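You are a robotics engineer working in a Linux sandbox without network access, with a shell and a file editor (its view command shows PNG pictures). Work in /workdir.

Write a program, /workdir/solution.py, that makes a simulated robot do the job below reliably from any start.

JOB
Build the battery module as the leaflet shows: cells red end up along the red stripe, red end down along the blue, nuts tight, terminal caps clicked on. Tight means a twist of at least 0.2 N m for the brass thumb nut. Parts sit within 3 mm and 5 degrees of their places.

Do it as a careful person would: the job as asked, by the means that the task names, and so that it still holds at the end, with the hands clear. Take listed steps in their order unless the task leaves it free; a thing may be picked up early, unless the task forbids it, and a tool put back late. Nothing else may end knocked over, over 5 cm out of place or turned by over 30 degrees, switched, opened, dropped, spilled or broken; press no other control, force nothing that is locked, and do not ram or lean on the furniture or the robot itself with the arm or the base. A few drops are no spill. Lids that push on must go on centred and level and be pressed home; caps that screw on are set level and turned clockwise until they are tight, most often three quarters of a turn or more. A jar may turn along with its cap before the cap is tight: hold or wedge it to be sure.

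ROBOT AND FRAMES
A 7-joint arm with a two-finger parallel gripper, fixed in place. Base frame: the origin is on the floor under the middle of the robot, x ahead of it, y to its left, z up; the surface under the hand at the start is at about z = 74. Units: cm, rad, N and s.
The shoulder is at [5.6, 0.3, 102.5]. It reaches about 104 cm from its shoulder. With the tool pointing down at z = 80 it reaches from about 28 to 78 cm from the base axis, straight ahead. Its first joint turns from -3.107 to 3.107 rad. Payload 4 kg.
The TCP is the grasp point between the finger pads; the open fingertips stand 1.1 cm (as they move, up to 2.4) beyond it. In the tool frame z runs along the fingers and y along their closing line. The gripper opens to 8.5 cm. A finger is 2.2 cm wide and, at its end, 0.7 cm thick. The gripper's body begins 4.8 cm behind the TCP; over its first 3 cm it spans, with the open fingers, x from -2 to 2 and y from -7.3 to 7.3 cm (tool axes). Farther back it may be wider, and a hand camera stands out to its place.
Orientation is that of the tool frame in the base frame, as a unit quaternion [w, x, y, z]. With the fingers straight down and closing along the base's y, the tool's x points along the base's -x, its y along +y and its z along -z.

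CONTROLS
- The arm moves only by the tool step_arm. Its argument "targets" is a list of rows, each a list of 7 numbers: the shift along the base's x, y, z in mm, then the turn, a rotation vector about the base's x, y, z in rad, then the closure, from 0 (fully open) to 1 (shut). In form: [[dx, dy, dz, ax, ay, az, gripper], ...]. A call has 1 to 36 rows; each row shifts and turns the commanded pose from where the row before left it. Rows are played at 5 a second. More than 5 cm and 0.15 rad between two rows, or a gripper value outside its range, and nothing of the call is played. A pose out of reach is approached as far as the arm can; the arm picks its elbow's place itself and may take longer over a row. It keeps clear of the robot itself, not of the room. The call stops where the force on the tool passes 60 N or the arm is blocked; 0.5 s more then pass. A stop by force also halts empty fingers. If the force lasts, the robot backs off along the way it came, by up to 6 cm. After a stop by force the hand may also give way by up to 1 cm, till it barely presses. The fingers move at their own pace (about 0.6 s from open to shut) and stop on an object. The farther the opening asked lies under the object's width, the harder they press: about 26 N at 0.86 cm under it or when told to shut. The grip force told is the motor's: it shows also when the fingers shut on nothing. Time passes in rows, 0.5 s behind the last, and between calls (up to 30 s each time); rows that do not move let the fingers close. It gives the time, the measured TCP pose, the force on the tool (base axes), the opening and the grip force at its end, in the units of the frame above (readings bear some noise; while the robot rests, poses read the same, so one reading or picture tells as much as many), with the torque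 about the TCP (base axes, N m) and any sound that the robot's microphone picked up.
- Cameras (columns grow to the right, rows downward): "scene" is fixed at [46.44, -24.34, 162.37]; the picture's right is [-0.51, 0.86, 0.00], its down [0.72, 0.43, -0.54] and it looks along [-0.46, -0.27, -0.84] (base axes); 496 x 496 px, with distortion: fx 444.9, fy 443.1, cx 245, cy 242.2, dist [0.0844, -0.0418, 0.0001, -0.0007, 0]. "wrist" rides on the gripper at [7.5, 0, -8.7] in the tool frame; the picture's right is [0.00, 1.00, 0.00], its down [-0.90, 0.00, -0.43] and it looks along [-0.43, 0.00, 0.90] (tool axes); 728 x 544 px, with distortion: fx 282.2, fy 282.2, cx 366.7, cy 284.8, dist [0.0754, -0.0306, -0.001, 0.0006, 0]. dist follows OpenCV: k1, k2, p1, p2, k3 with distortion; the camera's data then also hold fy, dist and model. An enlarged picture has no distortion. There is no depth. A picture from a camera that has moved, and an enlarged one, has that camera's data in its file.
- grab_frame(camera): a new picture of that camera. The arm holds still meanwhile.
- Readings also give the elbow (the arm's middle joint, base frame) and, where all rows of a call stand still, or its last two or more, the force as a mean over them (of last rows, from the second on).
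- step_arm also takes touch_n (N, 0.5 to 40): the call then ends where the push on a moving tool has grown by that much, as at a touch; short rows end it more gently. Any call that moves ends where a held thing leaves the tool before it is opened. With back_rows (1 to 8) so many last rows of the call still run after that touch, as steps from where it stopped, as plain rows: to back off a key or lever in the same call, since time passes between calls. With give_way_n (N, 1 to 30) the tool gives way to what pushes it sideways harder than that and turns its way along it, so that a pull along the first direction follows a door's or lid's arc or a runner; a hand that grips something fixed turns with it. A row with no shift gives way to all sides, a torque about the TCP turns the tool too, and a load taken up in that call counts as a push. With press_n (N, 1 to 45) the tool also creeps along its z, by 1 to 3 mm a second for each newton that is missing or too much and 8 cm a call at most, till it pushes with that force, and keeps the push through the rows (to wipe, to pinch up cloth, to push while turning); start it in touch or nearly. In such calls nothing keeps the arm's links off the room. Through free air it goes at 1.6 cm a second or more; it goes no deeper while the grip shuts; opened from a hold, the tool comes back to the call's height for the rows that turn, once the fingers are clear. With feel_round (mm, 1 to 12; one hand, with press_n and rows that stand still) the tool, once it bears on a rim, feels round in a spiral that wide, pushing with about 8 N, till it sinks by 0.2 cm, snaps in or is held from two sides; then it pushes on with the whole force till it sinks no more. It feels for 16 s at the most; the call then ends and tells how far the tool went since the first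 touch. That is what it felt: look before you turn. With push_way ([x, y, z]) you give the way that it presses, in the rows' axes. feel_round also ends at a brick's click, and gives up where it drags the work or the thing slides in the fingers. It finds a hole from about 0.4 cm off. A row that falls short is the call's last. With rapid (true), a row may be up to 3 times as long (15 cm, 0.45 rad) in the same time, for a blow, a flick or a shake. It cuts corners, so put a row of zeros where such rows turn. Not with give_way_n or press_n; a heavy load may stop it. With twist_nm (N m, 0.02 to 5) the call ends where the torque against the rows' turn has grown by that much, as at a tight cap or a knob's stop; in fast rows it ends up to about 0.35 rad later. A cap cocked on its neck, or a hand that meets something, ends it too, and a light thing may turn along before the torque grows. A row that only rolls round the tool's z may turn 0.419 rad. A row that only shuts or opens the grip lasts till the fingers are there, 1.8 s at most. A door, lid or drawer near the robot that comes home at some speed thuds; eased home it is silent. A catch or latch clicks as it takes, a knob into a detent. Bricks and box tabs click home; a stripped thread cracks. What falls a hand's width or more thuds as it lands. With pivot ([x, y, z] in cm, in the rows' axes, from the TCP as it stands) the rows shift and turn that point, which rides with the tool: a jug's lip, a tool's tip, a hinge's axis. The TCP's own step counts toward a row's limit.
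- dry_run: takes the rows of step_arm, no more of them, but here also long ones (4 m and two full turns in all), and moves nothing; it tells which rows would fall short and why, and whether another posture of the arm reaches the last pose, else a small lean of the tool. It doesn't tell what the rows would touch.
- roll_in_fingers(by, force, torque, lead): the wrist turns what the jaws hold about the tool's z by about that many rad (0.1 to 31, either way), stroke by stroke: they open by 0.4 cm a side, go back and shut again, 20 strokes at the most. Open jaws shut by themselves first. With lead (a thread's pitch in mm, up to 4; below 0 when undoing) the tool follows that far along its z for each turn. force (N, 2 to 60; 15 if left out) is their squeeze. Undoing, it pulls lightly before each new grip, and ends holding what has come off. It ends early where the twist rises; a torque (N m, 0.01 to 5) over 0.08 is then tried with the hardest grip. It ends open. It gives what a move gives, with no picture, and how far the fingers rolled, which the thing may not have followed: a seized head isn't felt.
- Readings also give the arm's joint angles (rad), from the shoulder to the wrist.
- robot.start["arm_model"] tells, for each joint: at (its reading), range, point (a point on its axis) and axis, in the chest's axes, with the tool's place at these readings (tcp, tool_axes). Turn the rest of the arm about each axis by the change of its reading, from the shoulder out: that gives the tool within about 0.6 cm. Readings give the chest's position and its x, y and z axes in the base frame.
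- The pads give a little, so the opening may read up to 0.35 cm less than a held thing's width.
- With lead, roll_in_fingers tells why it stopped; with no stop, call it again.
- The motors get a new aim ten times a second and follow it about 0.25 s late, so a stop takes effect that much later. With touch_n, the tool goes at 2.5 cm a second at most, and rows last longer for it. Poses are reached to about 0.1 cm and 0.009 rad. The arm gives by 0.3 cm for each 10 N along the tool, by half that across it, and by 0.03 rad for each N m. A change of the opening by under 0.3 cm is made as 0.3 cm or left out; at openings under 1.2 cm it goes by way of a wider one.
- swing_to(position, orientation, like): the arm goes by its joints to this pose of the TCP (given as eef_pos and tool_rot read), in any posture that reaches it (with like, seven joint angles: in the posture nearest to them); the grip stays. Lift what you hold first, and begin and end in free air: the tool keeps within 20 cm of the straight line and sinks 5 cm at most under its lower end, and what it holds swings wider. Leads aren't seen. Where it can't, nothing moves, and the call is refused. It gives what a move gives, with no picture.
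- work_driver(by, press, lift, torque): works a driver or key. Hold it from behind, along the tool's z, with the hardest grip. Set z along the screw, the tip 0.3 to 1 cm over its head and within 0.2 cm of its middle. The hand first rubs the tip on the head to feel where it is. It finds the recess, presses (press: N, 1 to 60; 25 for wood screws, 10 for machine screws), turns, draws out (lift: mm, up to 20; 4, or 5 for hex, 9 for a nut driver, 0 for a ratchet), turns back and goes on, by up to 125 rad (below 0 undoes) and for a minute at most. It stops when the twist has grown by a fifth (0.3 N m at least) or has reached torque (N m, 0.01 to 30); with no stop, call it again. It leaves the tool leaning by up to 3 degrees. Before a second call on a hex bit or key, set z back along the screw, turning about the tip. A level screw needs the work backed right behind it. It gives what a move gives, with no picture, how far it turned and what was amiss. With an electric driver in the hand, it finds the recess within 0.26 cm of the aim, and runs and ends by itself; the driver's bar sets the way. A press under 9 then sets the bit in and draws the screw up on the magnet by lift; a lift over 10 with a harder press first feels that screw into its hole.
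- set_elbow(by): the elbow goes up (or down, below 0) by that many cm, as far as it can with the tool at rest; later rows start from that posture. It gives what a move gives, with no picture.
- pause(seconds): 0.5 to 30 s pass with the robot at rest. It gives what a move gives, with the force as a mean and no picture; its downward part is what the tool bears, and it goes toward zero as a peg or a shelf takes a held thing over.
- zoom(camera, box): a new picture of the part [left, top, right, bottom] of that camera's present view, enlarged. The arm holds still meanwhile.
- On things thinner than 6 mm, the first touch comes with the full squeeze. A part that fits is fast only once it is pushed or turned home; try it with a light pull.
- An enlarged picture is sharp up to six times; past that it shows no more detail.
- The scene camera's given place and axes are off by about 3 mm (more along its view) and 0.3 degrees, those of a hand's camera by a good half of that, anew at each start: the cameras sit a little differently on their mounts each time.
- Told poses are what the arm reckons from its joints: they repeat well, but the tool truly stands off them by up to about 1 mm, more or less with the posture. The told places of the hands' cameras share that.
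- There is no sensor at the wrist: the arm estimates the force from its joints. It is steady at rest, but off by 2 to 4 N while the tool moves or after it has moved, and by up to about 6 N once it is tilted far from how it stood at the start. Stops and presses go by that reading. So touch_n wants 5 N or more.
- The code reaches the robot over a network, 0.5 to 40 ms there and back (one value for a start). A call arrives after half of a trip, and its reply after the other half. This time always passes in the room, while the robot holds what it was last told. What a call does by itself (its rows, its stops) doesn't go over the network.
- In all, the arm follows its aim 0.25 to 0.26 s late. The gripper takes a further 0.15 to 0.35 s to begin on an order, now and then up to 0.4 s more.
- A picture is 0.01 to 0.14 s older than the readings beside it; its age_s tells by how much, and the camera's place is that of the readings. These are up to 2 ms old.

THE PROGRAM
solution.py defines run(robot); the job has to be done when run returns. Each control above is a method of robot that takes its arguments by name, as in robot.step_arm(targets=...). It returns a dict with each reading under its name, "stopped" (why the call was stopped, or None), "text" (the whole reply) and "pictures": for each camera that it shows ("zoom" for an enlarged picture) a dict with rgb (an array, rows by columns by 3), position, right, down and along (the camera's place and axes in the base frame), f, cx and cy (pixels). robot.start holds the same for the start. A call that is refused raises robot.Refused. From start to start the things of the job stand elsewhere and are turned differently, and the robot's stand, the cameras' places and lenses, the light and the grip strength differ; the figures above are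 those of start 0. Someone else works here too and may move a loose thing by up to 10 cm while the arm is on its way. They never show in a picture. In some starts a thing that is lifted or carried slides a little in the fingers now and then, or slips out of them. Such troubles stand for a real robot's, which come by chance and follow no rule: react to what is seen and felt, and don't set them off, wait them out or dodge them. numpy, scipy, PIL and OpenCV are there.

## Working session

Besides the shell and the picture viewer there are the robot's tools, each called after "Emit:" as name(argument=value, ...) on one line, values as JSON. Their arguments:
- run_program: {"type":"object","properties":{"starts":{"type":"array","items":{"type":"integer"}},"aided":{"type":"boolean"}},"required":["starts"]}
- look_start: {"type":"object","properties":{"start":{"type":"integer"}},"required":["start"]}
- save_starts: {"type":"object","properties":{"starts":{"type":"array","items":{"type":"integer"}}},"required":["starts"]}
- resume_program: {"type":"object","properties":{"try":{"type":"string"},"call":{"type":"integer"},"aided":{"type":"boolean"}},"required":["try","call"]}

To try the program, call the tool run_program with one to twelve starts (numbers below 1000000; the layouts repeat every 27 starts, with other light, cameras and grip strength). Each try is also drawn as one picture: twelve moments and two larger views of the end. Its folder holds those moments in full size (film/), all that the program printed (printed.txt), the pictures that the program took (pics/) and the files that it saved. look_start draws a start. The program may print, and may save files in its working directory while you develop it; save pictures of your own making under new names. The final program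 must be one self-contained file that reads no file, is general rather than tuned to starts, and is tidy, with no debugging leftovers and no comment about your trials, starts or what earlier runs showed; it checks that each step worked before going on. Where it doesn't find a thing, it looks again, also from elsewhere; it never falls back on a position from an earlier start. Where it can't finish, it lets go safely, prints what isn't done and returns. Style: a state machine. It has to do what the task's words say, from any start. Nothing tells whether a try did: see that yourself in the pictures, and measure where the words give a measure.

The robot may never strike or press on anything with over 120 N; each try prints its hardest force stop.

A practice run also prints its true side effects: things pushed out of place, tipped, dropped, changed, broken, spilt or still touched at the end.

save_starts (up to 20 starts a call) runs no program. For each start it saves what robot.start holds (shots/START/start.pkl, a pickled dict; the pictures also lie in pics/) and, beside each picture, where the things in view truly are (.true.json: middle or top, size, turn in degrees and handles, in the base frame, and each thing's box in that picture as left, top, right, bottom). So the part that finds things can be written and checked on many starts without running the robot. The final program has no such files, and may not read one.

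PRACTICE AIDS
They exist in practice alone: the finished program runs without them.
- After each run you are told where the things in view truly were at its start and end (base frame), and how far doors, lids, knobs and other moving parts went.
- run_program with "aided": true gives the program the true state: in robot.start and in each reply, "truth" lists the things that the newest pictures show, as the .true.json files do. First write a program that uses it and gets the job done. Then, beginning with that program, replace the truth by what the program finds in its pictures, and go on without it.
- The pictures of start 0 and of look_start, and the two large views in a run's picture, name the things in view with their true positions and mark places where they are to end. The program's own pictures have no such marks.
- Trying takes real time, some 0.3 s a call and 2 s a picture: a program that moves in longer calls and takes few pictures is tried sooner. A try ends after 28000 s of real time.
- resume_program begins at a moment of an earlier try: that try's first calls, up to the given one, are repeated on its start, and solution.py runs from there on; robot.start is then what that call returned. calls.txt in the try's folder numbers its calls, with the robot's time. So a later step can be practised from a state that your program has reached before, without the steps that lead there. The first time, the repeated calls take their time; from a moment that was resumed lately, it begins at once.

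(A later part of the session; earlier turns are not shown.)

```bash
cd /workdir; cat src/60_plan.py; cat dev/tail.py dev/build.py dev/lib.py
```

```text
# ---------------------------------------------------------------- grips and ways

@dataclass(frozen=True)
class Hold:
    """How an upright part is taken."""
    centre: tuple           # the point of the part that comes between the pads
    lowest: float           # how far down the fingertips may go, from the part's underside
    width: float
    is_round: bool
    lift: float = 3.5       # how far it has to rise straight up


HOLDS = {
    'base': Hold((0, 0, 2.6), 1.5, 6.2, False, 0.5),
    'cooler': Hold((0, 0, 1.6), 0.6, 1.6, False),
    'cell': Hold((0, 0, 6.0), 5.25, 1.8, True, 7.2),
    'frame': Hold((0, 0, 2.2), 1.25, 1.7, True),
    'bar': Hold((2.6, 0, 1.1), 0.5, 1.2, True),
    'clamp': Hold((0, 0, 0.45), 0.0, 5.4, False),
    'nut': Hold((0, 0, 0.8), 0.25, 2.6, True),
    'red cap': Hold((0, 0, 0.9), 0.25, 1.5, True),
    'black cap': Hold((0, 0, 0.9), 0.25, 1.5, True),
}
YAWS = np.arange(24) * np.pi / 12
SLANT = np.radians(35)      # between the fingers and a part that is to be turned over
WRIST_SKIN = (palm_solids() + wrist_solids()).skin(1.6)


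@dataclass
class Grip:
    tool: np.ndarray        # where the tool goes to take the part
    in_hand: np.ndarray     # the part's pose in the tool's frame once it is held
    centre: np.ndarray      # the point between the pads, in the part's frame
    width: float
    lift: float
    cost: float
    opening: float = 0.0


@dataclass
class Plan:
    thing: Thing
    grip: Grip
    goal: np.ndarray        # where the part is to go: in the base's frame if it is mounted
    mounts: bool
    cost: float


@functools.lru_cache(maxsize=None)
def hand_skin(opening):
    return finger_solids(opening).skin(0.45), np.vstack([knuckle_solids(opening).skin(1.1), WRIST_SKIN])


def upright_grips(thing, tilts=(0, 0.1, -0.1, 0.2, -0.2, 0.33, -0.33, 0.47, 0.6), rolls=(0, 0.1, -0.1, 0.2, -0.2, 0.3, -0.3)):
    """Grips from above on a standing part, leaning more or less."""
    hold = HOLDS[thing.name]
    frame = thing.pose @ RED_END_DOWN if thing.name == 'cell' and thing.pose[2, 2] < 0 else thing.pose
    centre = np.array(hold.centre, float)

    def tool(yaw, tilt, roll):
        axes = pointing_down(yaw, tilt, roll)
        tip_height = hold.lowest + 1.1 * abs(np.sin(tilt)) + (hold.width / 2 + 0.3) * abs(np.sin(roll))
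        beyond = (centre[2] - tip_height) / -axes[2, 2]
        return frame @ pose(centre + axes[:, 2] * (beyond - tip_depth(hold.width)), axes)

    rolls = [0] if hold.is_round else [roll for roll in rolls if abs(roll) * hold.width < 0.7]
    return [Grip(tool(yaw, tilt, roll), inverse(tool(yaw, tilt, 0)) @ thing.pose,
                 carry(inverse(thing.pose) @ frame, centre), hold.width, hold.lift,
                 4 * abs(tilt) + 0.3 * (tilt < 0) + 12 * abs(roll))
            for tilt in tilts for roll in rolls for yaw in (YAWS if hold.is_round else (0, np.pi))]


def slanting_grips(thing, end):
    """Grips on a round part from beyond one of its ends (1: top, -1: bottom), for a quarter turn."""
    radius, half_length = thing.kind.shape.solids.halves[0, [0, 2]]
    along = -end * thing.pose[:3, 2]
    if abs(along[2]) > 0.7:
        acrosses = [unit(np.cross(along, (np.cos(yaw), np.sin(yaw), 0))) for yaw in YAWS]
    else:
        acrosses = [unit(np.cross(np.cross(along, -UP), along))]
    grips = []
    for across in acrosses:
        z, x = np.cos(SLANT) * along + np.sin(SLANT) * across, np.sin(SLANT) * along - np.cos(SLANT) * across
        depth = min(3.0, 2 * half_length - 0.7)
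        tip = thing.middle + along * (depth - half_length) + across * (radius - 0.16 - 1.1 * np.cos(SLANT))
        tool = pose(tip - z * tip_depth(2 * radius), np.column_stack([x, np.cross(z, x), z]))
        centre = carry(inverse(thing.pose), thing.middle + along * (max(depth - 0.85, 0.3) - half_length))
        grips.append(Grip(tool, inverse(tool) @ thing.pose, centre, 2 * radius, HOLDS[thing.name].lift, 0.0))
    return grips


def lying_grips(thing):
    """Grips from above across a round part that lies on its side."""
    radius = thing.kind.shape.solids.halves[0, 0]
    heading = np.arctan2(thing.pose[1, 2], thing.pose[0, 2])
    grips = []
    for yaw, tilt in itertools.product((heading, heading + np.pi), (0, 0.25, 0.5)):
        axes = pointing_down(yaw, tilt)
        beyond = (radius - 0.16 - 1.1 * np.sin(tilt)) / np.cos(tilt)
        tool = pose(thing.middle + axes[:, 2] * (beyond - tip_depth(2 * radius)), axes)
        grips.append(Grip(tool, inverse(tool) @ thing.pose, carry(inverse(thing.pose), thing.middle),
                          2 * radius, 3.5, 4 * tilt))
    return grips


class Planner:
    def __init__(self, world):
        self.world = world

    def hand_room(self, tool, opening, solids):
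        """Least gap between the hand and the table or the solids; the hand's upper part wants more."""
        fingers, upper = (carry(tool, points) for points in hand_skin(round(opening, 1)))
        table = self.world.table
        if fingers[:, 2].min() < table + 0.05:
            return -1.0
        return min(solids.gap(fingers, 2.0).min(), solids.gap(upper, 2.4).min() - 0.4, upper[:, 2].min() - table - 0.2)

    @staticmethod
    def crowding(room):
        return np.inf if room < 0.08 else 0.5 / (room + 0.15)

    def usable(self, thing, grips):
        """The grips that the arm can take without touching anything else, the cheapest first."""
        others = self.world.solids(but=[thing])
        for grip in grips:
            grip.cost += max(strain(grip.tool), strain(shifted(grip.tool, UP * grip.lift)))
        queue = sorted((grip for grip in grips if np.isfinite(grip.cost)), key=lambda grip: grip.cost)
        for grip in queue:
            options = []
            for play, penalty in ((1.4, 0.0), (0.7, 0.5)):
                opening = grip.width + play
                tool = shifted(grip.tool, grip.tool[:3, 2] * min(0.0, tip_depth(grip.width) - tip_depth(opening)))
                options.append((self.crowding(self.hand_room(tool, opening, others)) + penalty, opening))
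                if options[0][0] < 0.8:
                    break
            crowding, grip.opening = min(options)
            if np.isfinite(crowding):
                yield grip, grip.cost + crowding

    def mount(self, thing, step, grips):
        """The best grip and seat for mounting a part, or None."""
        base = self.world.one('base')
        others = self.world.solids(but=[thing])
        costs, best = {}, None
        for grip, cost in self.usable(thing, grips):
            if best and grip.cost + 0.4 > best.cost:
                break
            for seat in step.seats(thing):
                tool = base.pose @ seat @ inverse(grip.in_hand)
                key = np.round(tool, 2).tobytes()
                if key not in costs:
                    high = shifted(tool, UP * (SAFE_HEIGHT - 0.7 - step.place[2]))
                    costs[key] = max(strain(tool), strain(high)) + step.preference(inverse(base.pose) @ tool)
                    if np.isfinite(costs[key]):
                        costs[key] += self.crowding(self.hand_room(tool, grip.width + 0.5, others))
                total = cost + costs[key]
                if np.isfinite(total) and (best is None or total < best.cost):
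                    best = Plan(thing, grip, seat, True, total)
        return best

    def free_spots(self, thing, most=12):
        """Places on the bare table, well within reach, with room round them."""
        world = self.world
        spots = world.bare_spots(but=thing)
        spots = spots[[36 < reach_of(spot) < 64 for spot in spots]]
        if not len(spots):
            return []
        others = world.solids(but=[thing])
        room = np.minimum(spots[:, 2], others.gap(np.c_[spots[:, :2], np.full(len(spots), world.table + 0.2)], 14.0))
        merit = np.minimum(room, thing.kind.radius + 10) - 0.1 * np.linalg.norm(spots[:, :2] - thing.middle[:2], axis=1)
        merit[room < min(thing.kind.radius, 4.0) + 2.5] = -np.inf
        chosen = []
        while len(chosen) < most and np.isfinite(merit.max()):
            chosen.append(spots[np.argmax(merit), :2])
            merit[np.linalg.norm(spots[:, :2] - chosen[-1], axis=1) < 5] = -np.inf
        return chosen

    def relocate(self, thing, grips, quarter_turns, accept):
        """A plan that sets a part down on a free spot where accept holds for it, or None.

        The part is turned by so many quarter turns about the closing line.
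        """
        others = self.world.solids(but=[thing])
        skin = thing.kind.shape.solids.skin(0.8)
        options = sorted(itertools.islice(self.usable(thing, grips), 8), key=lambda option: option[1])[:3]
        for spot, (grip, cost) in itertools.product(self.free_spots(thing), options):
            held = inverse(grip.in_hand)[:3, :3]
            level = thing.pose[:3, :3] @ held
            lean = np.arctan2(level[2, 0], -level[2, 2]) if quarter_turns or abs(thing.pose[2, 2]) < 0.7 else None
            if lean is None:
                lean = np.arctan2(held[2, 0] * np.sign(thing.pose[2, 2]), abs(held[2, 2]))
            tools = []
            for yaw in bearing_of(spot) + YAWS:
                part = pose(axes=pointing_down(yaw, lean + quarter_turns * np.pi / 2) @ held.T)
                points = carry(part, skin)
                part[:3, 3] = (*(spot - points[:, :2].mean(0)), self.world.table - points[:, 2].min())
                tool = part @ inverse(grip.in_hand)
                tools.append((max(strain(tool), strain(shifted(tool, UP * 8))), tool, part))
            for effort, tool, part in sorted(tools, key=lambda entry: entry[0]):
                if (np.isfinite(effort) and others.gap(carry(part, skin)).min() > 1.5
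                        and self.hand_room(tool, grip.width + 1.0, others) > 0.6 and self.supposing(thing, part, accept)):
                    return Plan(thing, grip, part, False, cost + effort + 5)
        return None

    @staticmethod
    def supposing(thing, T, test):
        """The outcome of a test with the thing imagined at another pose."""
        present, thing.pose = thing.pose, T
        try:
            return test()
        finally:
            thing.pose = present

    def site_ok(self, T):
        """Whether all steps can be done on a base that stands there."""
        posts = carry(T, [(POST_X, 0, 0), (-POST_X, 0, 0)])
        sockets = carry(T, [(x, y, 0) for x, y in SOCKETS])
        if max(map(reach_of, posts)) > 69.6 or max(map(reach_of, sockets)) > 68.4 or reach_of(T[:3, 3]) < 40:
            return False
        leaflet = self.world.one('leaflet')
        swept = np.vstack([circle(*post[:2], self.world.table + 19.5, 10.7, 24) for post in posts])
        return leaflet is None or leaflet.solids.gap(swept).min() > 1.0

    def new_site(self, base):
        """Grip, goal and height for sliding or carrying the base to where it can be worked on, or None."""
        others = self.world.solids(but=[base])
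        rim = border(19.6, 10.0, (0.15, 1.2), 0.6)[0]
        inward = -unit((base.pose[:3, 3] - SHOULDER) * (1, 1, 0))
        moves = sorted(itertools.product(np.arange(0, 26, 1.5), np.arange(-15, 16, 1.5), np.arange(-4, 5) * 0.2),
                       key=lambda move: np.hypot(move[0], move[1]) + 9 * abs(move[2]))
        goals = [pose(base.pose[:3, 3] + ahead * inward + aside * np.cross(UP, inward), turn(UP * spin) @ base.pose[:3, :3])
                 for ahead, aside, spin in moves]
        goals = [goal for goal in goals if self.site_ok(shifted(goal, -0.6 * inward))
                 and others.gap(carry(goal, rim)).min() > 1.6 and others.gap(carry(goal, lattice(spread(8, 17), spread(4, 9), 0.2))).min() > 0.5]
        grips = [grip for grip, _ in self.usable(base, upright_grips(base, tilts=(0, 0.1, -0.1, 0.2, 0.3)))]
        for height, goal, grip in itertools.product((0.0, 3.8, 7.6), goals, grips[:3]):
            way = np.array([shifted(T, UP * height) for T in line(base.pose, goal, 1.0)])
            if (np.isfinite(strain(way[-1] @ inverse(grip.in_hand)))
                    and others.gap(np.vstack([carry(T, rim) for T in way]), 1.0).min() > 0.5):
                return grip, goal, height
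        return None

    def way(self, start, goal, opening, load):
        """Poses that lead from start to goal above the things on the table; load is held, in the tool's frame."""
        others = self.world.solids(but=[self.world.held])
        points = np.vstack([*hand_skin(round(opening, 1)), load])[::2]

        def room(poses):
            return others.gap(np.vstack([carry(T, points) for T in poses]), 1.5).min()

        def raised(T, height, inward):
            T = shifted(T, UP * max(0.0, self.world.table + height - carry(T, points)[:, 2].min()))
            return within_reach(shifted(T, -inward * unit((T[:3, 3] - SHOULDER) * (1, 1, 0))))

        wanted = min(0.8, room([start]), room([goal])) - 0.1
        short = distance(start[:3, 3], goal[:3, 3]) < 6 and np.trace(start[:3, :3].T @ goal[:3, :3]) > 2.8
        options = []
        for height, inward in [(0, 0)] * int(short) + [(8.3, 0), (SAFE_HEIGHT, 0), (SAFE_HEIGHT, 8), (15, 8), (15, 16), (28, 20)]:
            corners = [start, raised(start, height, 0), raised(start, height, inward),
                       raised(goal, height, inward), raised(goal, height, 0), goal]
            poses = [T for a, b in zip(corners, corners[1:]) if np.abs(a - b).max() > 1e-3 for T in sweep(a, b)] or [goal]
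            options.append((room([T for a, b in zip([start] + poses, poses) for T in line(a, b, 1.5)]), poses))
            if options[-1][0] >= wanted:
                return poses
        return max(options, key=lambda option: option[0])[1]


# ======== development logging (not part of the final program)
import pickle as _pk, time as _time, traceback as _tb, builtins as _bi
_LOG = open('log.txt', 'w'); _J = [None]
np.set_printoptions(precision=3, suppress=True, linewidth=200)
def _log(*a):
    j = _J[0]
    _bi.print(f"[{j.robot._n} {j.arm.reading['time_s']:.0f}s]" if j else '', *a, file=_LOG, flush=True)
def print(*a):
    _log('PRINT', *a); _bi.print(f"[{_J[0].robot._n}]", *[str(x)[:150] for x in a])
_NAME = {id(k.shape): n for n, k in KINDS.items()}
_fit_edges = fit_edges; _QUIET = [0]
def _draw(view, items):
    im = np.ascontiguousarray(view.rgb.astype(np.uint8))
    for label, shape, T, bl in items:
        e, _ = edges_in_sight(view, shape, T, bl)
        uv = view.project(carry(T, e[:, :3]))
        for u, v in uv: cv2.circle(im, (int(round(u*16)), int(round(v*16))), 9, (255, 0, 255), -1, cv2.LINE_AA, 4)
        if len(uv) and label: cv2.putText(im, label, (int(uv[:, 0].min()), int(uv[:, 1].min())-2), 0, 0.35, (255, 255, 0), 1, cv2.LINE_AA)
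    cv2.imwrite(f'v{view.n:04d}.jpg', im[..., ::-1], [1, 88])
def fit_edges(view, shape, start, sigma, blockers=Solids(), **k):
    f = _fit_edges(view, shape, start, sigma, blockers, **k)
    if not _QUIET[0]:
        ax = k.get('axes', np.eye(3)); piv = k.get('pivot', start[:3, 3]); D = f.pose @ inverse(start)
        _log('   fit', view.n, _NAME.get(id(shape), 'module'), f'sup {f.support:.2f} sh {f.share:.2f} d', (carry(D, piv)-piv) @ ax, 'r', turn_vector(D[:3, :3]) @ ax, 'at', f.pose[:3, 3])
        view.items.append(('', shape, f.pose, blockers)); _draw(view, view.items)
    return f
def _wrap_eye(name):
    g = getattr(Eye, name)
    def w(self, *a):
        v = g(self, *a); v.n = self.robot._n; v.items = []
        j = _J[0]
        _pk.dump(dict(n=v.n, tool=self.arm.pose, w=self.arm.opening, corr=self.correction, in_hand=j.in_hand, table=j.world.table, held=j.world.held and j.world.held.name,
                      things=[(t.name, t.pose, t.merit, t.warmth, t.sharpness) for t in j.world.things], mounted=[(t.name, t.pose) for t in j.world.mounted]), _STATE); _STATE.flush()
        return v
    setattr(Eye, name, w)
_STATE = open('state.pkl', 'wb')
_wrap_eye('wide'); _wrap_eye('close_up')
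_update = World.update
def _upd(self, view):
    before = {id(t): (t.name, t.middle) for t in self.things}; t0 = _time.process_time()
    _QUIET[0] += 1
    try: _update(self, view)
    finally: _QUIET[0] -= 1
    now = [(t.name, t.middle) for t in self.things]
    gone = [f'{n}{p[:2].round(1)}' for n, p in before.values() if not any(m == n and distance(p, q) < 1 for m, q in now)]
    new = [f'{n}{p[:2].round(1)}' for n, p in now if not any(m == n and distance(p, q) < 1 for m, q in before.values())]
    _log('   update', view.n, f'{_time.process_time()-t0:.1f}s', 'gone', gone, 'new', new, 'missing', {n: self.missing(n) for n in KINDS if self.missing(n)})
    view.items += [(t.name + ('v' if t.pose[2, 2] < -.7 else '' if t.pose[2, 2] > .7 else '-'), self.shape_of(t), t.pose, self.solids(but=[t])) for t in self.things]; _draw(view, view.items)
World.update = _upd
class _Spy:
    def __init__(s, r): s.__dict__['r'] = r
    def __getattr__(s, k):
        a = getattr(s.r, k)
        if k not in ('step_arm', 'roll_in_fingers', 'swing_to', 'pause'): return a
        def f(**kw):
            l = a(**kw); rows = kw.get('targets'); o = {x: y for x, y in kw.items() if x not in ('targets', 'position', 'orientation', 'like')}
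            snd = [x for x in l['text'].split('\n') if any(w in x.lower() for w in ('sound', 'click', 'thud', 'hear', 'crack'))]
            _log(' ', k if not rows else f'{len(rows)}r {np.sum(rows, 0)[:3]/10}', o or '', 'p', l['eef_pos'], 'F', l['ft_force'], 'w', l['grip_width'], (l['stopped'] or '')[:110], snd or '', l['text'] if k == 'roll_in_fingers' or 'feel_round' in kw else '')
            return l
        return f
def _wrap_state(name):
    g = getattr(Job, name)
    def w(self):
        _log('STATE', name, self.steps[0].label if self.steps else '')
        if name in SNAP: _pk.dump(_snapshot(self, name), open(f'snap{self.robot._n:04d}.pkl', 'wb'))
        return g(self)
    w.__name__ = name; setattr(Job, name, w)
SNAP = ('choose',)
def _snapshot(j, name):
    T = lambda t: dict(t.__dict__)
    return dict(state=name, n=j.robot._n, things=[T(t) for t in j.world.things], mounted=[T(t) for t in j.world.mounted], table=j.world.table, bare=np.packbits(j.world.bare),
                corr=j.eye.correction, mount=j.eye.mount, lens={k: v for k, v in j.eye.lens.items() if k != 'rgb'}, bearing=j.bearing, left=[s.label for s in j.steps], row=[s.place[0] for s in j.steps if s.name == 'cell'], closure=j.arm.closure)
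for _n in STATES: _wrap_state(_n)
def run(robot):
    if RESUME:
        s = _pk.loads(RESUME); j = Job.__new__(Job); j.robot = _Spy(robot); j.arm = Arm(j.robot); j.arm.closure = s['closure']
        if 'eef_pos' not in robot.start: j.arm.reading = robot.pause(seconds=0.5)
        j.eye = Eye.__new__(Eye); j.eye.__dict__.update(robot=j.robot, arm=j.arm, lens=dict(s['lens'], rgb=np.zeros((544, 728, 3))), mount=s['mount'], correction=s['corr'])
        j.world = w = World(); j.planner = Planner(w); w.table = s['table']; w.bare = np.unpackbits(s['bare'])[:w.bare.size].reshape(w.bare.shape) > 0
        w.things = [Thing(**t) for t in s['things']]; w.mounted = [Thing(**t) for t in s['mounted']]
        j.bearing = s['bearing']; j.reset(); j.steps = [x for x in leaflet_steps(w.one('base').pose) if x.label in s['left']]
        j.survey = getattr(j, s['state'])
    else: j = Job(_Spy(robot))
    _J[0] = j
    try: j.run()
    except Exception: _log(_tb.format_exc()); _bi.print(_tb.format_exc()[-900:])
    _log('END')
"""build.py [final] | [resume SNAPFILE]"""
import glob,sys,re
src=''.join(open(f).read() for f in sorted(glob.glob('/workdir/src/*.py')))
if sys.argv[1:2]!=['final']:
    job=src[src.index('class Job'):]
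    states=sorted(set(re.findall(r'return self\.(\w+)\b(?![(.\[])',job)+re.findall(r'(?:else|=) self\.(\w+)\b(?![(.\[])',job))&set(re.findall(r'\n    def (\w+)\(self\)',job))-set(re.findall(r'@property\n    def (\w+)',job)))
    res=repr(open(sys.argv[2],'rb').read()) if sys.argv[1:2]==['resume'] else None
    src+=f'\n\nSTATES = {states}\nRESUME = {res}\n'+open('/workdir/dev/tail.py').read()
compile(src,'s','exec'); open('/workdir/solution.py','w').write(src); print(len(src.split('\n')),'lines')
import glob,sys,types,pickle,time
import numpy as np, cv2
def load(upto='99'):
    src=''.join(open(f).read() for f in sorted(glob.glob('/workdir/src/*.py')) if f.split('/')[-1][:2]<=upto)
    open('/workdir/out/_sol.py','w').write(src)
    sys.path.insert(0,'/workdir/out'); import _sol
    return _sol
def overlay(S,view,items,scale=1):
    im=np.ascontiguousarray(view.rgb.astype(np.uint8))
    im[~view.clear]=(im[~view.clear]*0.5+(60,0,60)).astype(np.uint8)
    if scale!=1: im=cv2.resize(im,None,fx=scale,fy=scale,interpolation=cv2.INTER_CUBIC)
    for label,shape,T in items:
        e,_=S.edges_in_sight(view,shape,T,S.Solids())
        uv=(view.project(S.carry(T,e[:,:3]))+.5)*scale-.5
        for u,v in uv: cv2.circle(im,(int(round(u*16)),int(round(v*16))),9,(255,0,255),-1,cv2.LINE_AA,4)
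        if len(uv) and label: cv2.putText(im,label,(int(uv[:,0].min()),int(uv[:,1].min())-2),0,0.35,(255,255,0),1,cv2.LINE_AA)
    return im
def hand(S,l):
    T=S.pose(l['p'],l['R']); return (S.finger_solids(l['w'])+S.knuckle_solids(l['w'])+S.palm_solids()).moved(T)
def sub(f,a,b):
    f='/workdir/src/'+f if '/' not in f else f
    s=open(f).read(); assert s.count(a)==1,(f,s.count(a),a); open(f,'w').write(s.replace(a,b))
def between(f,a,b,new):
    f='/workdir/src/'+f if '/' not in f else f
    s=open(f).read(); assert s.count(a)==1,(f,s.count(a),a); i=s.index(a); j=s.index(b,i+1) if b else len(s)
    open(f,'w').write(s[:i]+new+s[j:])
def trace(S):
    W=S.World; m=W.measure
    def measure(self,view,thing,slack,bl,**k):
        f=m(self,view,thing,slack,bl,**k)
        if thing.name in TR:
            sc,sh=self.judge(view,thing,f.pose)
            print('    ',thing.name,'known' if thing in self.things else 'new',np.round(f.pose[:3,3],1),'up%.1f yaw%.0f'%(f.pose[2,2],np.degrees(S.yaw_of(f.pose))),'col %.2f share %.2f sup %.2f'%(sc,sh,f.support))
        return f
    W.measure=measure
import os
TR=os.environ.get('TR','').split(',')
```

```bash
cd /workdir; python dev/build.py; (timeout 500 python dev/mock.py 9 | tail -5)
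```

```text
2067 lines
[363] The module is built.
9 calls 363 sim 436 cpu 17
```

Emit:
run_program(starts=[9,7,0])

```text
start 9: the program ran to its end; ended at 263 s after 239 calls; force stops 0; side effects: bm cell7 is still touched; picture: runs/010_start9/film.png
truly, at the start (base frame, cm): module base middle [0.2, -62.3, 79.0], turned 144.0 degrees; cooling plate middle [23.9, -67.1, 75.3], turned -6.0 degrees; upper cell frame middle [-27.2, -53.1, 75.6], turned 130.0 degrees; clamp plate middle [-21.6, -70.4, 75.6], turned -177.0 degrees; round battery cell middle [26.4, -54.2, 77.6], turned -180.0 degrees; round battery cell middle [19.6, -43.3, 77.2], turned -55.0 degrees; round battery cell middle [19.2, -54.3, 77.6], turned -180.0 degrees; round battery cell middle [-0.6, -40.0, 77.2], turned -83.0 degrees; round battery cell middle [26.4, -59.0, 77.6], turned -180.0 degrees; round battery cell middle [22.8, -59.0, 77.6], turned -180.0 degrees; round battery cell middle [19.2, -59.1, 77.6], turned -180.0 degrees; round battery cell middle [15.6, -59.1, 77.6], turned -180.0 degrees; nickel bus bar middle [5.6, -34.7, 75.3], turned -17.0 degrees; copper bus bar middle [-1.9, -49.7, 75.3], turned 178.0 degrees; red terminal cap middle [-14.9, -33.3, 74.8], turned -73.0 degrees; black terminal cap middle [-28.9, -41.4, 74.8], turned -74.0 degrees
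truly, at the end (base frame, cm): module base middle [0.2, -62.3, 79.0], turned 144.0 degrees; cooling plate middle [0.2, -62.3, 78.9], turned -37.0 degrees; upper cell frame middle [-27.2, -53.1, 75.6], turned 130.0 degrees; clamp plate middle [-21.6, -70.4, 75.6], turned -177.0 degrees; round battery cell middle [26.4, -54.2, 77.6], turned -180.0 degrees; round battery cell middle [19.6, -43.3, 77.2], turned -55.0 degrees; round battery cell middle [-4.0, -61.5, 78.7], turned 162.0 degrees; round battery cell middle [-0.6, -40.0, 77.2], turned -83.0 degrees; round battery cell middle [26.4, -59.0, 77.6], turned -180.0 degrees; round battery cell middle [22.8, -59.0, 77.6], turned -180.0 degrees; round battery cell middle [19.2, -59.0, 77.6], turned -180.0 degrees; round battery cell middle [-1.9, -63.0, 81.4], turned 129.0 degrees; nickel bus bar middle [5.6, -34.7, 75.3], turned -17.0 degrees; copper bus bar middle [-1.9, -49.7, 75.3], turned 178.0 degrees; red terminal cap middle [-14.9, -33.3, 74.8], turned -73.0 degrees; black terminal cap middle [-28.9, -41.4, 74.8], turned -74.0 degrees
[240] Setback in insert: the part does not go in
[240] Not done: cell 2 on the blue side, cell 3 on the blue side, cell 4 on the blue side, cell 1 on the red side, cell 2 on the red side, cell 3 on the red

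start 7: the program ran to its end; ended at 282 s after 246 calls; force stops 0; side effects: bm cell2 is still touched; picture: runs/010_start7/film.png
truly, at the start (base frame, cm): module base middle [65.3, -14.7, 79.0], turned -161.0 degrees; cooling plate middle [54.9, 7.7, 75.3], turned 89.0 degrees; upper cell frame middle [59.8, -40.8, 76.6], turned 55.0 degrees; clamp plate middle [72.1, -36.3, 75.6], turned -86.0 degrees; round battery cell middle [64.5, 22.2, 77.6], turned -114.0 degrees; round battery cell middle [63.0, 18.9, 77.6], turned -114.0 degrees; round battery cell middle [61.5, 15.6, 77.6], turned -114.0 degrees; round battery cell middle [50.2, 10.7, 77.2], turned 38.0 degrees; round battery cell middle [68.8, 20.2, 77.6], turned -114.0 degrees; round battery cell middle [67.4, 16.9, 77.6], turned -114.0 degrees; round battery cell middle [65.9, 13.6, 77.6], turned -114.0 degrees; round battery cell middle [64.4, 10.3, 77.6], turned -114.0 degrees; nickel bus bar middle [43.0, -44.1, 75.3], turned 47.0 degrees; copper bus bar middle [44.2, -5.1, 75.3], turned -67.0 degrees; red terminal cap middle [60.8, -26.7, 74.8], turned -97.0 degrees; black terminal cap middle [41.2, -13.5, 74.8], turned 153.0 degrees
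truly, at the end (base frame, cm): module base middle [65.3, -14.7, 79.0], turned -161.0 degrees; cooling plate middle [65.3, -14.6, 78.9], turned -161.0 degrees; upper cell frame middle [59.8, -40.8, 76.6], turned 55.0 degrees; clamp plate middle [72.1, -36.3, 75.6], turned -86.0 degrees; round battery cell middle [64.5, 22.2, 77.6], turned -114.0 degrees; round battery cell middle [63.0, 18.9, 77.6], turned -114.0 degrees; round battery cell middle [64.4, -16.7, 81.1], turned -177.0 degrees; round battery cell middle [50.2, 10.7, 77.2], turned 38.0 degrees; round battery cell middle [68.8, 20.2, 77.6], turned -114.0 degrees; round battery cell middle [67.4, 16.9, 77.6], turned -114.0 degrees; round battery cell middle [65.9, 13.6, 77.6], turned -114.0 degrees; round battery cell middle [62.2, -17.6, 78.7], turned 169.0 degrees; nickel bus bar middle [43.0, -44.1, 75.3], turned 47.0 degrees; copper bus bar middle [44.2, -5.1, 75.3], turned -67.0 degrees; red terminal cap middle [60.8, -26.7, 74.8], turned -97.0 degrees; black terminal cap middle [41.2, -13.5, 74.8], turned 153.0 degrees
[22] Setback in take: the part is not between the fingers
[247] Setback in insert: the part does not go in
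[247] Not done: cell 2 on the blue side, cell 3 on the blue side, cell 4 on the blue side, cell 1 on the red side, cell 2 on the red side, cell 3 on the red

start 0: the program ran to its end; ended at 156 s after 126 calls; force stops 0; side effects: bm cell2 is still touched; picture: runs/010_start0/film.png
truly, at the start (base frame, cm): module base middle [4.5, -67.5, 79.0], turned 171.0 degrees; cooling plate middle [6.6, -32.9, 75.3], turned 136.0 degrees; upper cell frame middle [-28.4, -57.6, 76.6], turned 14.0 degrees; clamp plate middle [-22.8, -67.8, 75.6], turned -170.0 degrees; round battery cell middle [32.5, -59.8, 77.6], turned -163.0 degrees; round battery cell middle [29.1, -60.8, 77.6], turned -163.0 degrees; round battery cell middle [25.7, -61.9, 77.6], turned -163.0 degrees; round battery cell middle [20.0, -48.4, 77.2], turned -67.0 degrees; round battery cell middle [33.9, -64.4, 77.6], turned -163.0 degrees; round battery cell middle [30.5, -65.4, 77.6], turned -163.0 degrees; round battery cell middle [27.0, -66.5, 77.6], turned -163.0 degrees; round battery cell middle [23.6, -67.5, 77.6], turned -163.0 degrees; nickel bus bar middle [-1.5, -41.9, 75.3], turned 6.0 degrees; copper bus bar middle [-12.9, -54.7, 75.3], turned -89.0 degrees; red terminal cap middle [-15.7, -29.3, 74.8], turned 151.0 degrees; black terminal cap middle [7.9, -51.7, 74.8], turned 145.0 degrees
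truly, at the end (base frame, cm): module base middle [6.8, -64.4, 79.0], turned 170.0 degrees; cooling plate middle [6.8, -64.4, 78.9], turned 170.0 degrees; upper cell frame middle [-28.4, -57.6, 76.6], turned 14.0 degrees; clamp plate middle [-22.8, -67.8, 75.6], turned -170.0 degrees; round battery cell middle [32.5, -59.8, 77.6], turned -163.0 degrees; round battery cell middle [29.1, -60.8, 77.6], turned -163.0 degrees; round battery cell middle [2.9, -65.5, 81.5], turned 131.0 degrees; round battery cell middle [20.0, -48.4, 77.2], turned -67.0 degrees; round battery cell middle [33.9, -64.4, 77.6], turned -163.0 degrees; round battery cell middle [30.5, -65.4, 77.6], turned -163.0 degrees; round battery cell middle [27.0, -66.5, 77.6], turned -163.0 degrees; round battery cell middle [23.6, -67.5, 77.6], turned -163.0 degrees; nickel bus bar middle [-1.5, -41.9, 75.3], turned 6.0 degrees; copper bus bar middle [-12.9, -54.7, 75.3], turned -89.0 degrees; red terminal cap middle [-15.7, -29.3, 74.8], turned 151.0 degrees; black terminal cap middle [7.9, -51.7, 74.8], turned 145.0 degrees
[127] Setback in align: the part was not seen in the fingers
[127] Setback in recover: still holding
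[127] Setback in recover: still holding
[127] Setback in recover: still holding
[127] Setback in recover: still holding
[127] Setback in recover: still holding
[127] Setback in recover: still holding
[127] Not done: cell 1 on the blue side, cell 2 on the blue side, cell 3 on the blue side, cell 4 on the blue side, cell 1 on the red side, cell 2 on the re
```

```bash
cd /workdir; cat src/40_world.py
```

```text
# ---------------------------------------------------------------- what lies where

SHOULDER = np.array([6.0, 0.0, 102.5])
SEARCH_ORDER = (['leaflet'], ['base'], ['frame'], ['clamp'], ['tray'], ['cell'], ['cooler', 'bar'], ['nut'],
                ['red cap'], ['rack'], ['black cap'])


def reach_of(point):
    return float(np.hypot(point[0] - SHOULDER[0], point[1] - SHOULDER[1]))


def bearing_of(point):
    return float(np.arctan2(point[1] - SHOULDER[1], point[0] - SHOULDER[0]))


def convincing(colour, fit):
    return colour > 0.65 and fit.support > 0.3 and colour + fit.support > 1.28


@dataclass(eq=False)
class Thing:
    name: str
    pose: np.ndarray
    warmth: float = 0.0         # how coppery it has looked
    merit: float = 0.0          # how well it matched when last seen
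    sharpness: float = 0.0      # pixels per cm of the picture that it was last measured in

    @property
    def kind(self):
        return KINDS[self.name]

    @property
    def solids(self):
        return self.kind.shape.solids.moved(self.pose)

    @property
    def middle(self):
        return carry(self.pose, self.kind.shape.solids.poses[0, :3, 3])


class World:
    """The things on the table, kept up to date from pictures."""

    def __init__(self):
        self.table = NOMINAL_TABLE
        self.things = []            # all that stands on the table, the base included
        self.mounted = []           # parts of the module, with poses in the base's frame
        self.held = None
        self.grid = lattice(np.arange(-80, 95), np.arange(-85, 86), NOMINAL_TABLE).reshape(171, 175, 3)
        self.bare = np.zeros(self.grid.shape[:2], bool)     # where the table's own top has been seen

    def all(self, name):
        return [thing for thing in self.things if thing.name == name]

    def one(self, name):
        return next(iter(self.all(name)), None)

    def expected(self, name):
        """How many things of a kind should be on the table."""
        return KINDS[name].count - sum(thing.name == name for thing in self.mounted + [self.held] if thing)

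    def missing(self, name):
        return max(0, self.expected(name) - len(self.all(name)))

    def shape_of(self, thing):
        """The thing's shape; that of the base includes what is mounted on it."""
        if thing.name != 'base' or not self.mounted:
            return thing.kind.shape
        shape = Shape()
        shape.include(thing.kind.shape, np.eye(4))
        for part in self.mounted:
            shape.include(part.kind.shape, part.pose)
        return shape

    def solids(self, but=()):
        total = Solids()
        for thing in self.things + ([self.held] if self.held else []):
            if thing not in but:
                total += self.shape_of(thing).solids.moved(thing.pose)
        return total

    def own_solids(self, thing):
        """What hides a thing's colours, apart from the thing itself."""
        solids = self.solids(but=[thing])
        if thing.name == 'base':
            for part in self.mounted:
                solids += part.solids.moved(thing.pose)
        return solids

    # ---- one thing

    def looseness(self, thing, slack):
        """Uncertainty of a thing's pose: it rests on the table, or perhaps askew on the rack."""
        spin = min(0.1, 0.4 * slack / thing.kind.radius ** 0.5) if thing.kind.span else 0
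        if thing.name in ('frame', 'clamp'):
            return np.array([slack, slack, slack, 0.25 * slack, 0.15 * slack, spin])
        if thing.name == 'cell':
            return np.array([slack, slack, 0.02, 0, 0, 0.2 * slack * (abs(thing.pose[2, 2]) < 0.5)])
        return np.array([slack, slack, 0.02, 0, 0, spin])

    def measure(self, view, thing, slack, blockers, either_way=True):
        """Fits a thing near its pose; a bar is tried either way round."""
        starts = [thing.pose] + ([thing.pose @ at(yaw=np.pi)] if thing.name == 'bar' and either_way else [])
        fits = [fit_edges(view, self.shape_of(thing), start, self.looseness(thing, slack), blockers)
                for start in starts]
        return max(fits, key=lambda fit: fit.support)

    @staticmethod
    def adopt(view, thing, fit):
        thing.pose, thing.sharpness = fit.pose, view.sharpness(thing.middle) * fit.share

    @staticmethod
    def note_warmth(view, bar, T):
        spots = view.project(carry(T, bar.kind.shape.patches[0][1]))
        warmth = view.lookup(view.colours['warmth'], spots)[view.lookup(view.clear, spots)]
        if len(warmth) > 8:
            bar.warmth = max(bar.warmth, float(np.percentile(warmth, 70)))

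    def judge(self, view, thing, T):
        """Colour score of a thing at a pose, and the share of it that is in sight."""
        others = self.own_solids(thing)
        known = view.clear & ~view.cover(others, 0.1)
        (score,), (share,) = colour_score(view, thing.kind.shape, T, known, others)
        return score, share

    def confirm(self, view, thing):
        """Measures a thing anew. True: it is there; False: it is gone; None: the picture leaves a doubt."""
        score, share = self.judge(view, thing, thing.pose)
        if share < 0.35:
            return None
        fit = self.measure(view, thing, 0.35, self.solids(but=[thing]))
        fitted, _ = self.judge(view, thing, fit.pose)
        if convincing(fitted, fit):
            if thing.name == 'bar':
                self.note_warmth(view, thing, fit.pose)
            thing.merit = max(thing.merit, fitted + fit.support + 0.4 * share)
            moved = distance(fit.pose[:3, 3], thing.pose[:3, 3]) > 0.4 and fitted > score + 0.05
            if moved or view.sharpness(thing.middle) * fit.share > 0.7 * thing.sharpness:
                self.adopt(view, thing, fit)
            return True if fit.support > 0.72 or thing.name in ('cell', 'base') else None
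        return False if share > 0.5 and (max(score, fitted) < 0.5 or fit.support < 0.25) else None

    # ---- the whole picture

    def table_region(self, view):
        """Mask of the table top within the arm's working range."""
        table = ((view.colours['table'] > 0.6) & view.clear).astype(np.uint8)
        table = cv2.morphologyEx(table, cv2.MORPH_OPEN, np.ones((9, 9), np.uint8))
        region = np.zeros_like(table)
        if table.any():
            cv2.fillConvexPoly(region, cv2.convexHull(cv2.findNonZero(table)), 1)
        v, u = np.nonzero(region)
        region[v, u] = np.linalg.norm(view.on_plane(np.c_[u, v], self.table)[:, :2] - SHOULDER[:2], axis=1) < 104
        return (region > 0) & view.clear

    def note_bare_table(self, view):
        pixels = view.project(self.grid)
        seen = view.lookup(view.clear & ~view.cover(self.solids(), 0.8), pixels)
        seen &= np.linalg.norm(self.grid[..., :2] - view.eye[:2], axis=2) < 1.3 * (view.eye[2] - self.table)
        self.bare[seen] = view.lookup(cv2.dilate(view.colours['table'], np.ones((3, 3))), pixels)[seen] > 0.4

    def bare_spots(self, but):
        """x, y and the radius of bare table round it, for places all over the table."""
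        bare = self.bare | (but.solids.gap(self.grid, 3.0) < 2.0)
        room = cv2.distanceTransform(bare.astype(np.uint8), cv2.DIST_L2, 5)
        return np.c_[self.grid[room > 2][:, :2], room[room > 2]]

    def candidates(self, view, name, region):
        """Poses at which a thing of this name may be."""
        kind = KINDS[name]
        known = view.clear & ~view.cover(self.solids(), 0.1)
        starts = [start for rest in kind.rests
                  for start in proposals(view, kind, rest, self.table, region & known, known, self.missing(name) + 1)]
        if name == 'cell' and self.one('tray'):
            holes = [self.one('tray').pose @ at(x, y, 0.4) for x, y in TRAY_HOLES]
            starts = [start for start in starts if self.one('tray').solids.gap(carry(start, UP * 3.25) - UP * 2) > 0]
            starts += [hole @ rest for hole in holes for rest in (UPRIGHT, RED_END_DOWN)
                       if all(distance(cell.middle[:2], hole[:2, 3]) > 1.5 for cell in self.all('cell'))]
        return starts

    def seek(self, view, names, region):
        """Things that match where the picture shows something unknown, the best first."""
        found = []
        for name in filter(self.expected, names):
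            for start in self.candidates(view, name, region):
                thing = Thing(name, start)
                fit = self.measure(view, thing, 0.8 if name == 'frame' else 0.25, self.solids())
                score, share = self.judge(view, thing, fit.pose)
                if convincing(score, fit) and share > (0.25 if name in ('leaflet', 'rack') else 0.45):
                    self.adopt(view, thing, fit)
                    thing.merit = score + fit.support + 0.4 * share
                    if name == 'bar':
                        self.note_warmth(view, thing, fit.pose)
                    found.append(thing)
        return sorted(found, key=lambda thing: -thing.merit)

    @staticmethod
    def same_place(view, a, b):
        if a.name == b.name == 'cell':
            return distance(a.middle, b.middle) < 1.6
        covers = view.cover(a.solids), view.cover(b.solids)
        return (covers[0] & covers[1]).sum() > 0.4 * min(covers[0].sum(), covers[1].sum())

    def update(self, view):
        """Checks what is known against a picture and takes in what is new.

        Things that the picture leaves in doubt compete with what is found in it.
        """
        doubted = []
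        for thing in list(self.things):
            there = self.confirm(view, thing)
            if there is None:
                doubted.append(thing)
            elif not there:
                self.things.remove(thing)
        region = self.table_region(view)
        for names in SEARCH_ORDER:
            old = [thing for thing in doubted if thing.name in names]
            self.things = [thing for thing in self.things if thing not in old]
            new = self.seek(view, names, region)
            for thing in old:
                near = [other for other in new if other.name == thing.name and distance(other.middle, thing.middle) < 14]
                thing.merit -= 0.3 if near else 0.01
                for other in near:
                    if distance(other.middle, thing.middle) < 1.5:
                        other.warmth = max(other.warmth, thing.warmth)
            kept = [thing for thing in self.things if thing.name in names]
            self.things = [thing for thing in self.things if thing not in kept]
            rivals, kept = sorted(kept + old + new, key=lambda thing: -thing.merit), []
            for thing in rivals:
                room = sum(other.name == thing.name for other in kept) < self.expected(thing.name)
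                if room and not any(self.same_place(view, thing, other) for other in kept
                                    if thing in new or other in new):
                    kept.append(thing)
            self.things += kept
        self.note_bare_table(view)
```

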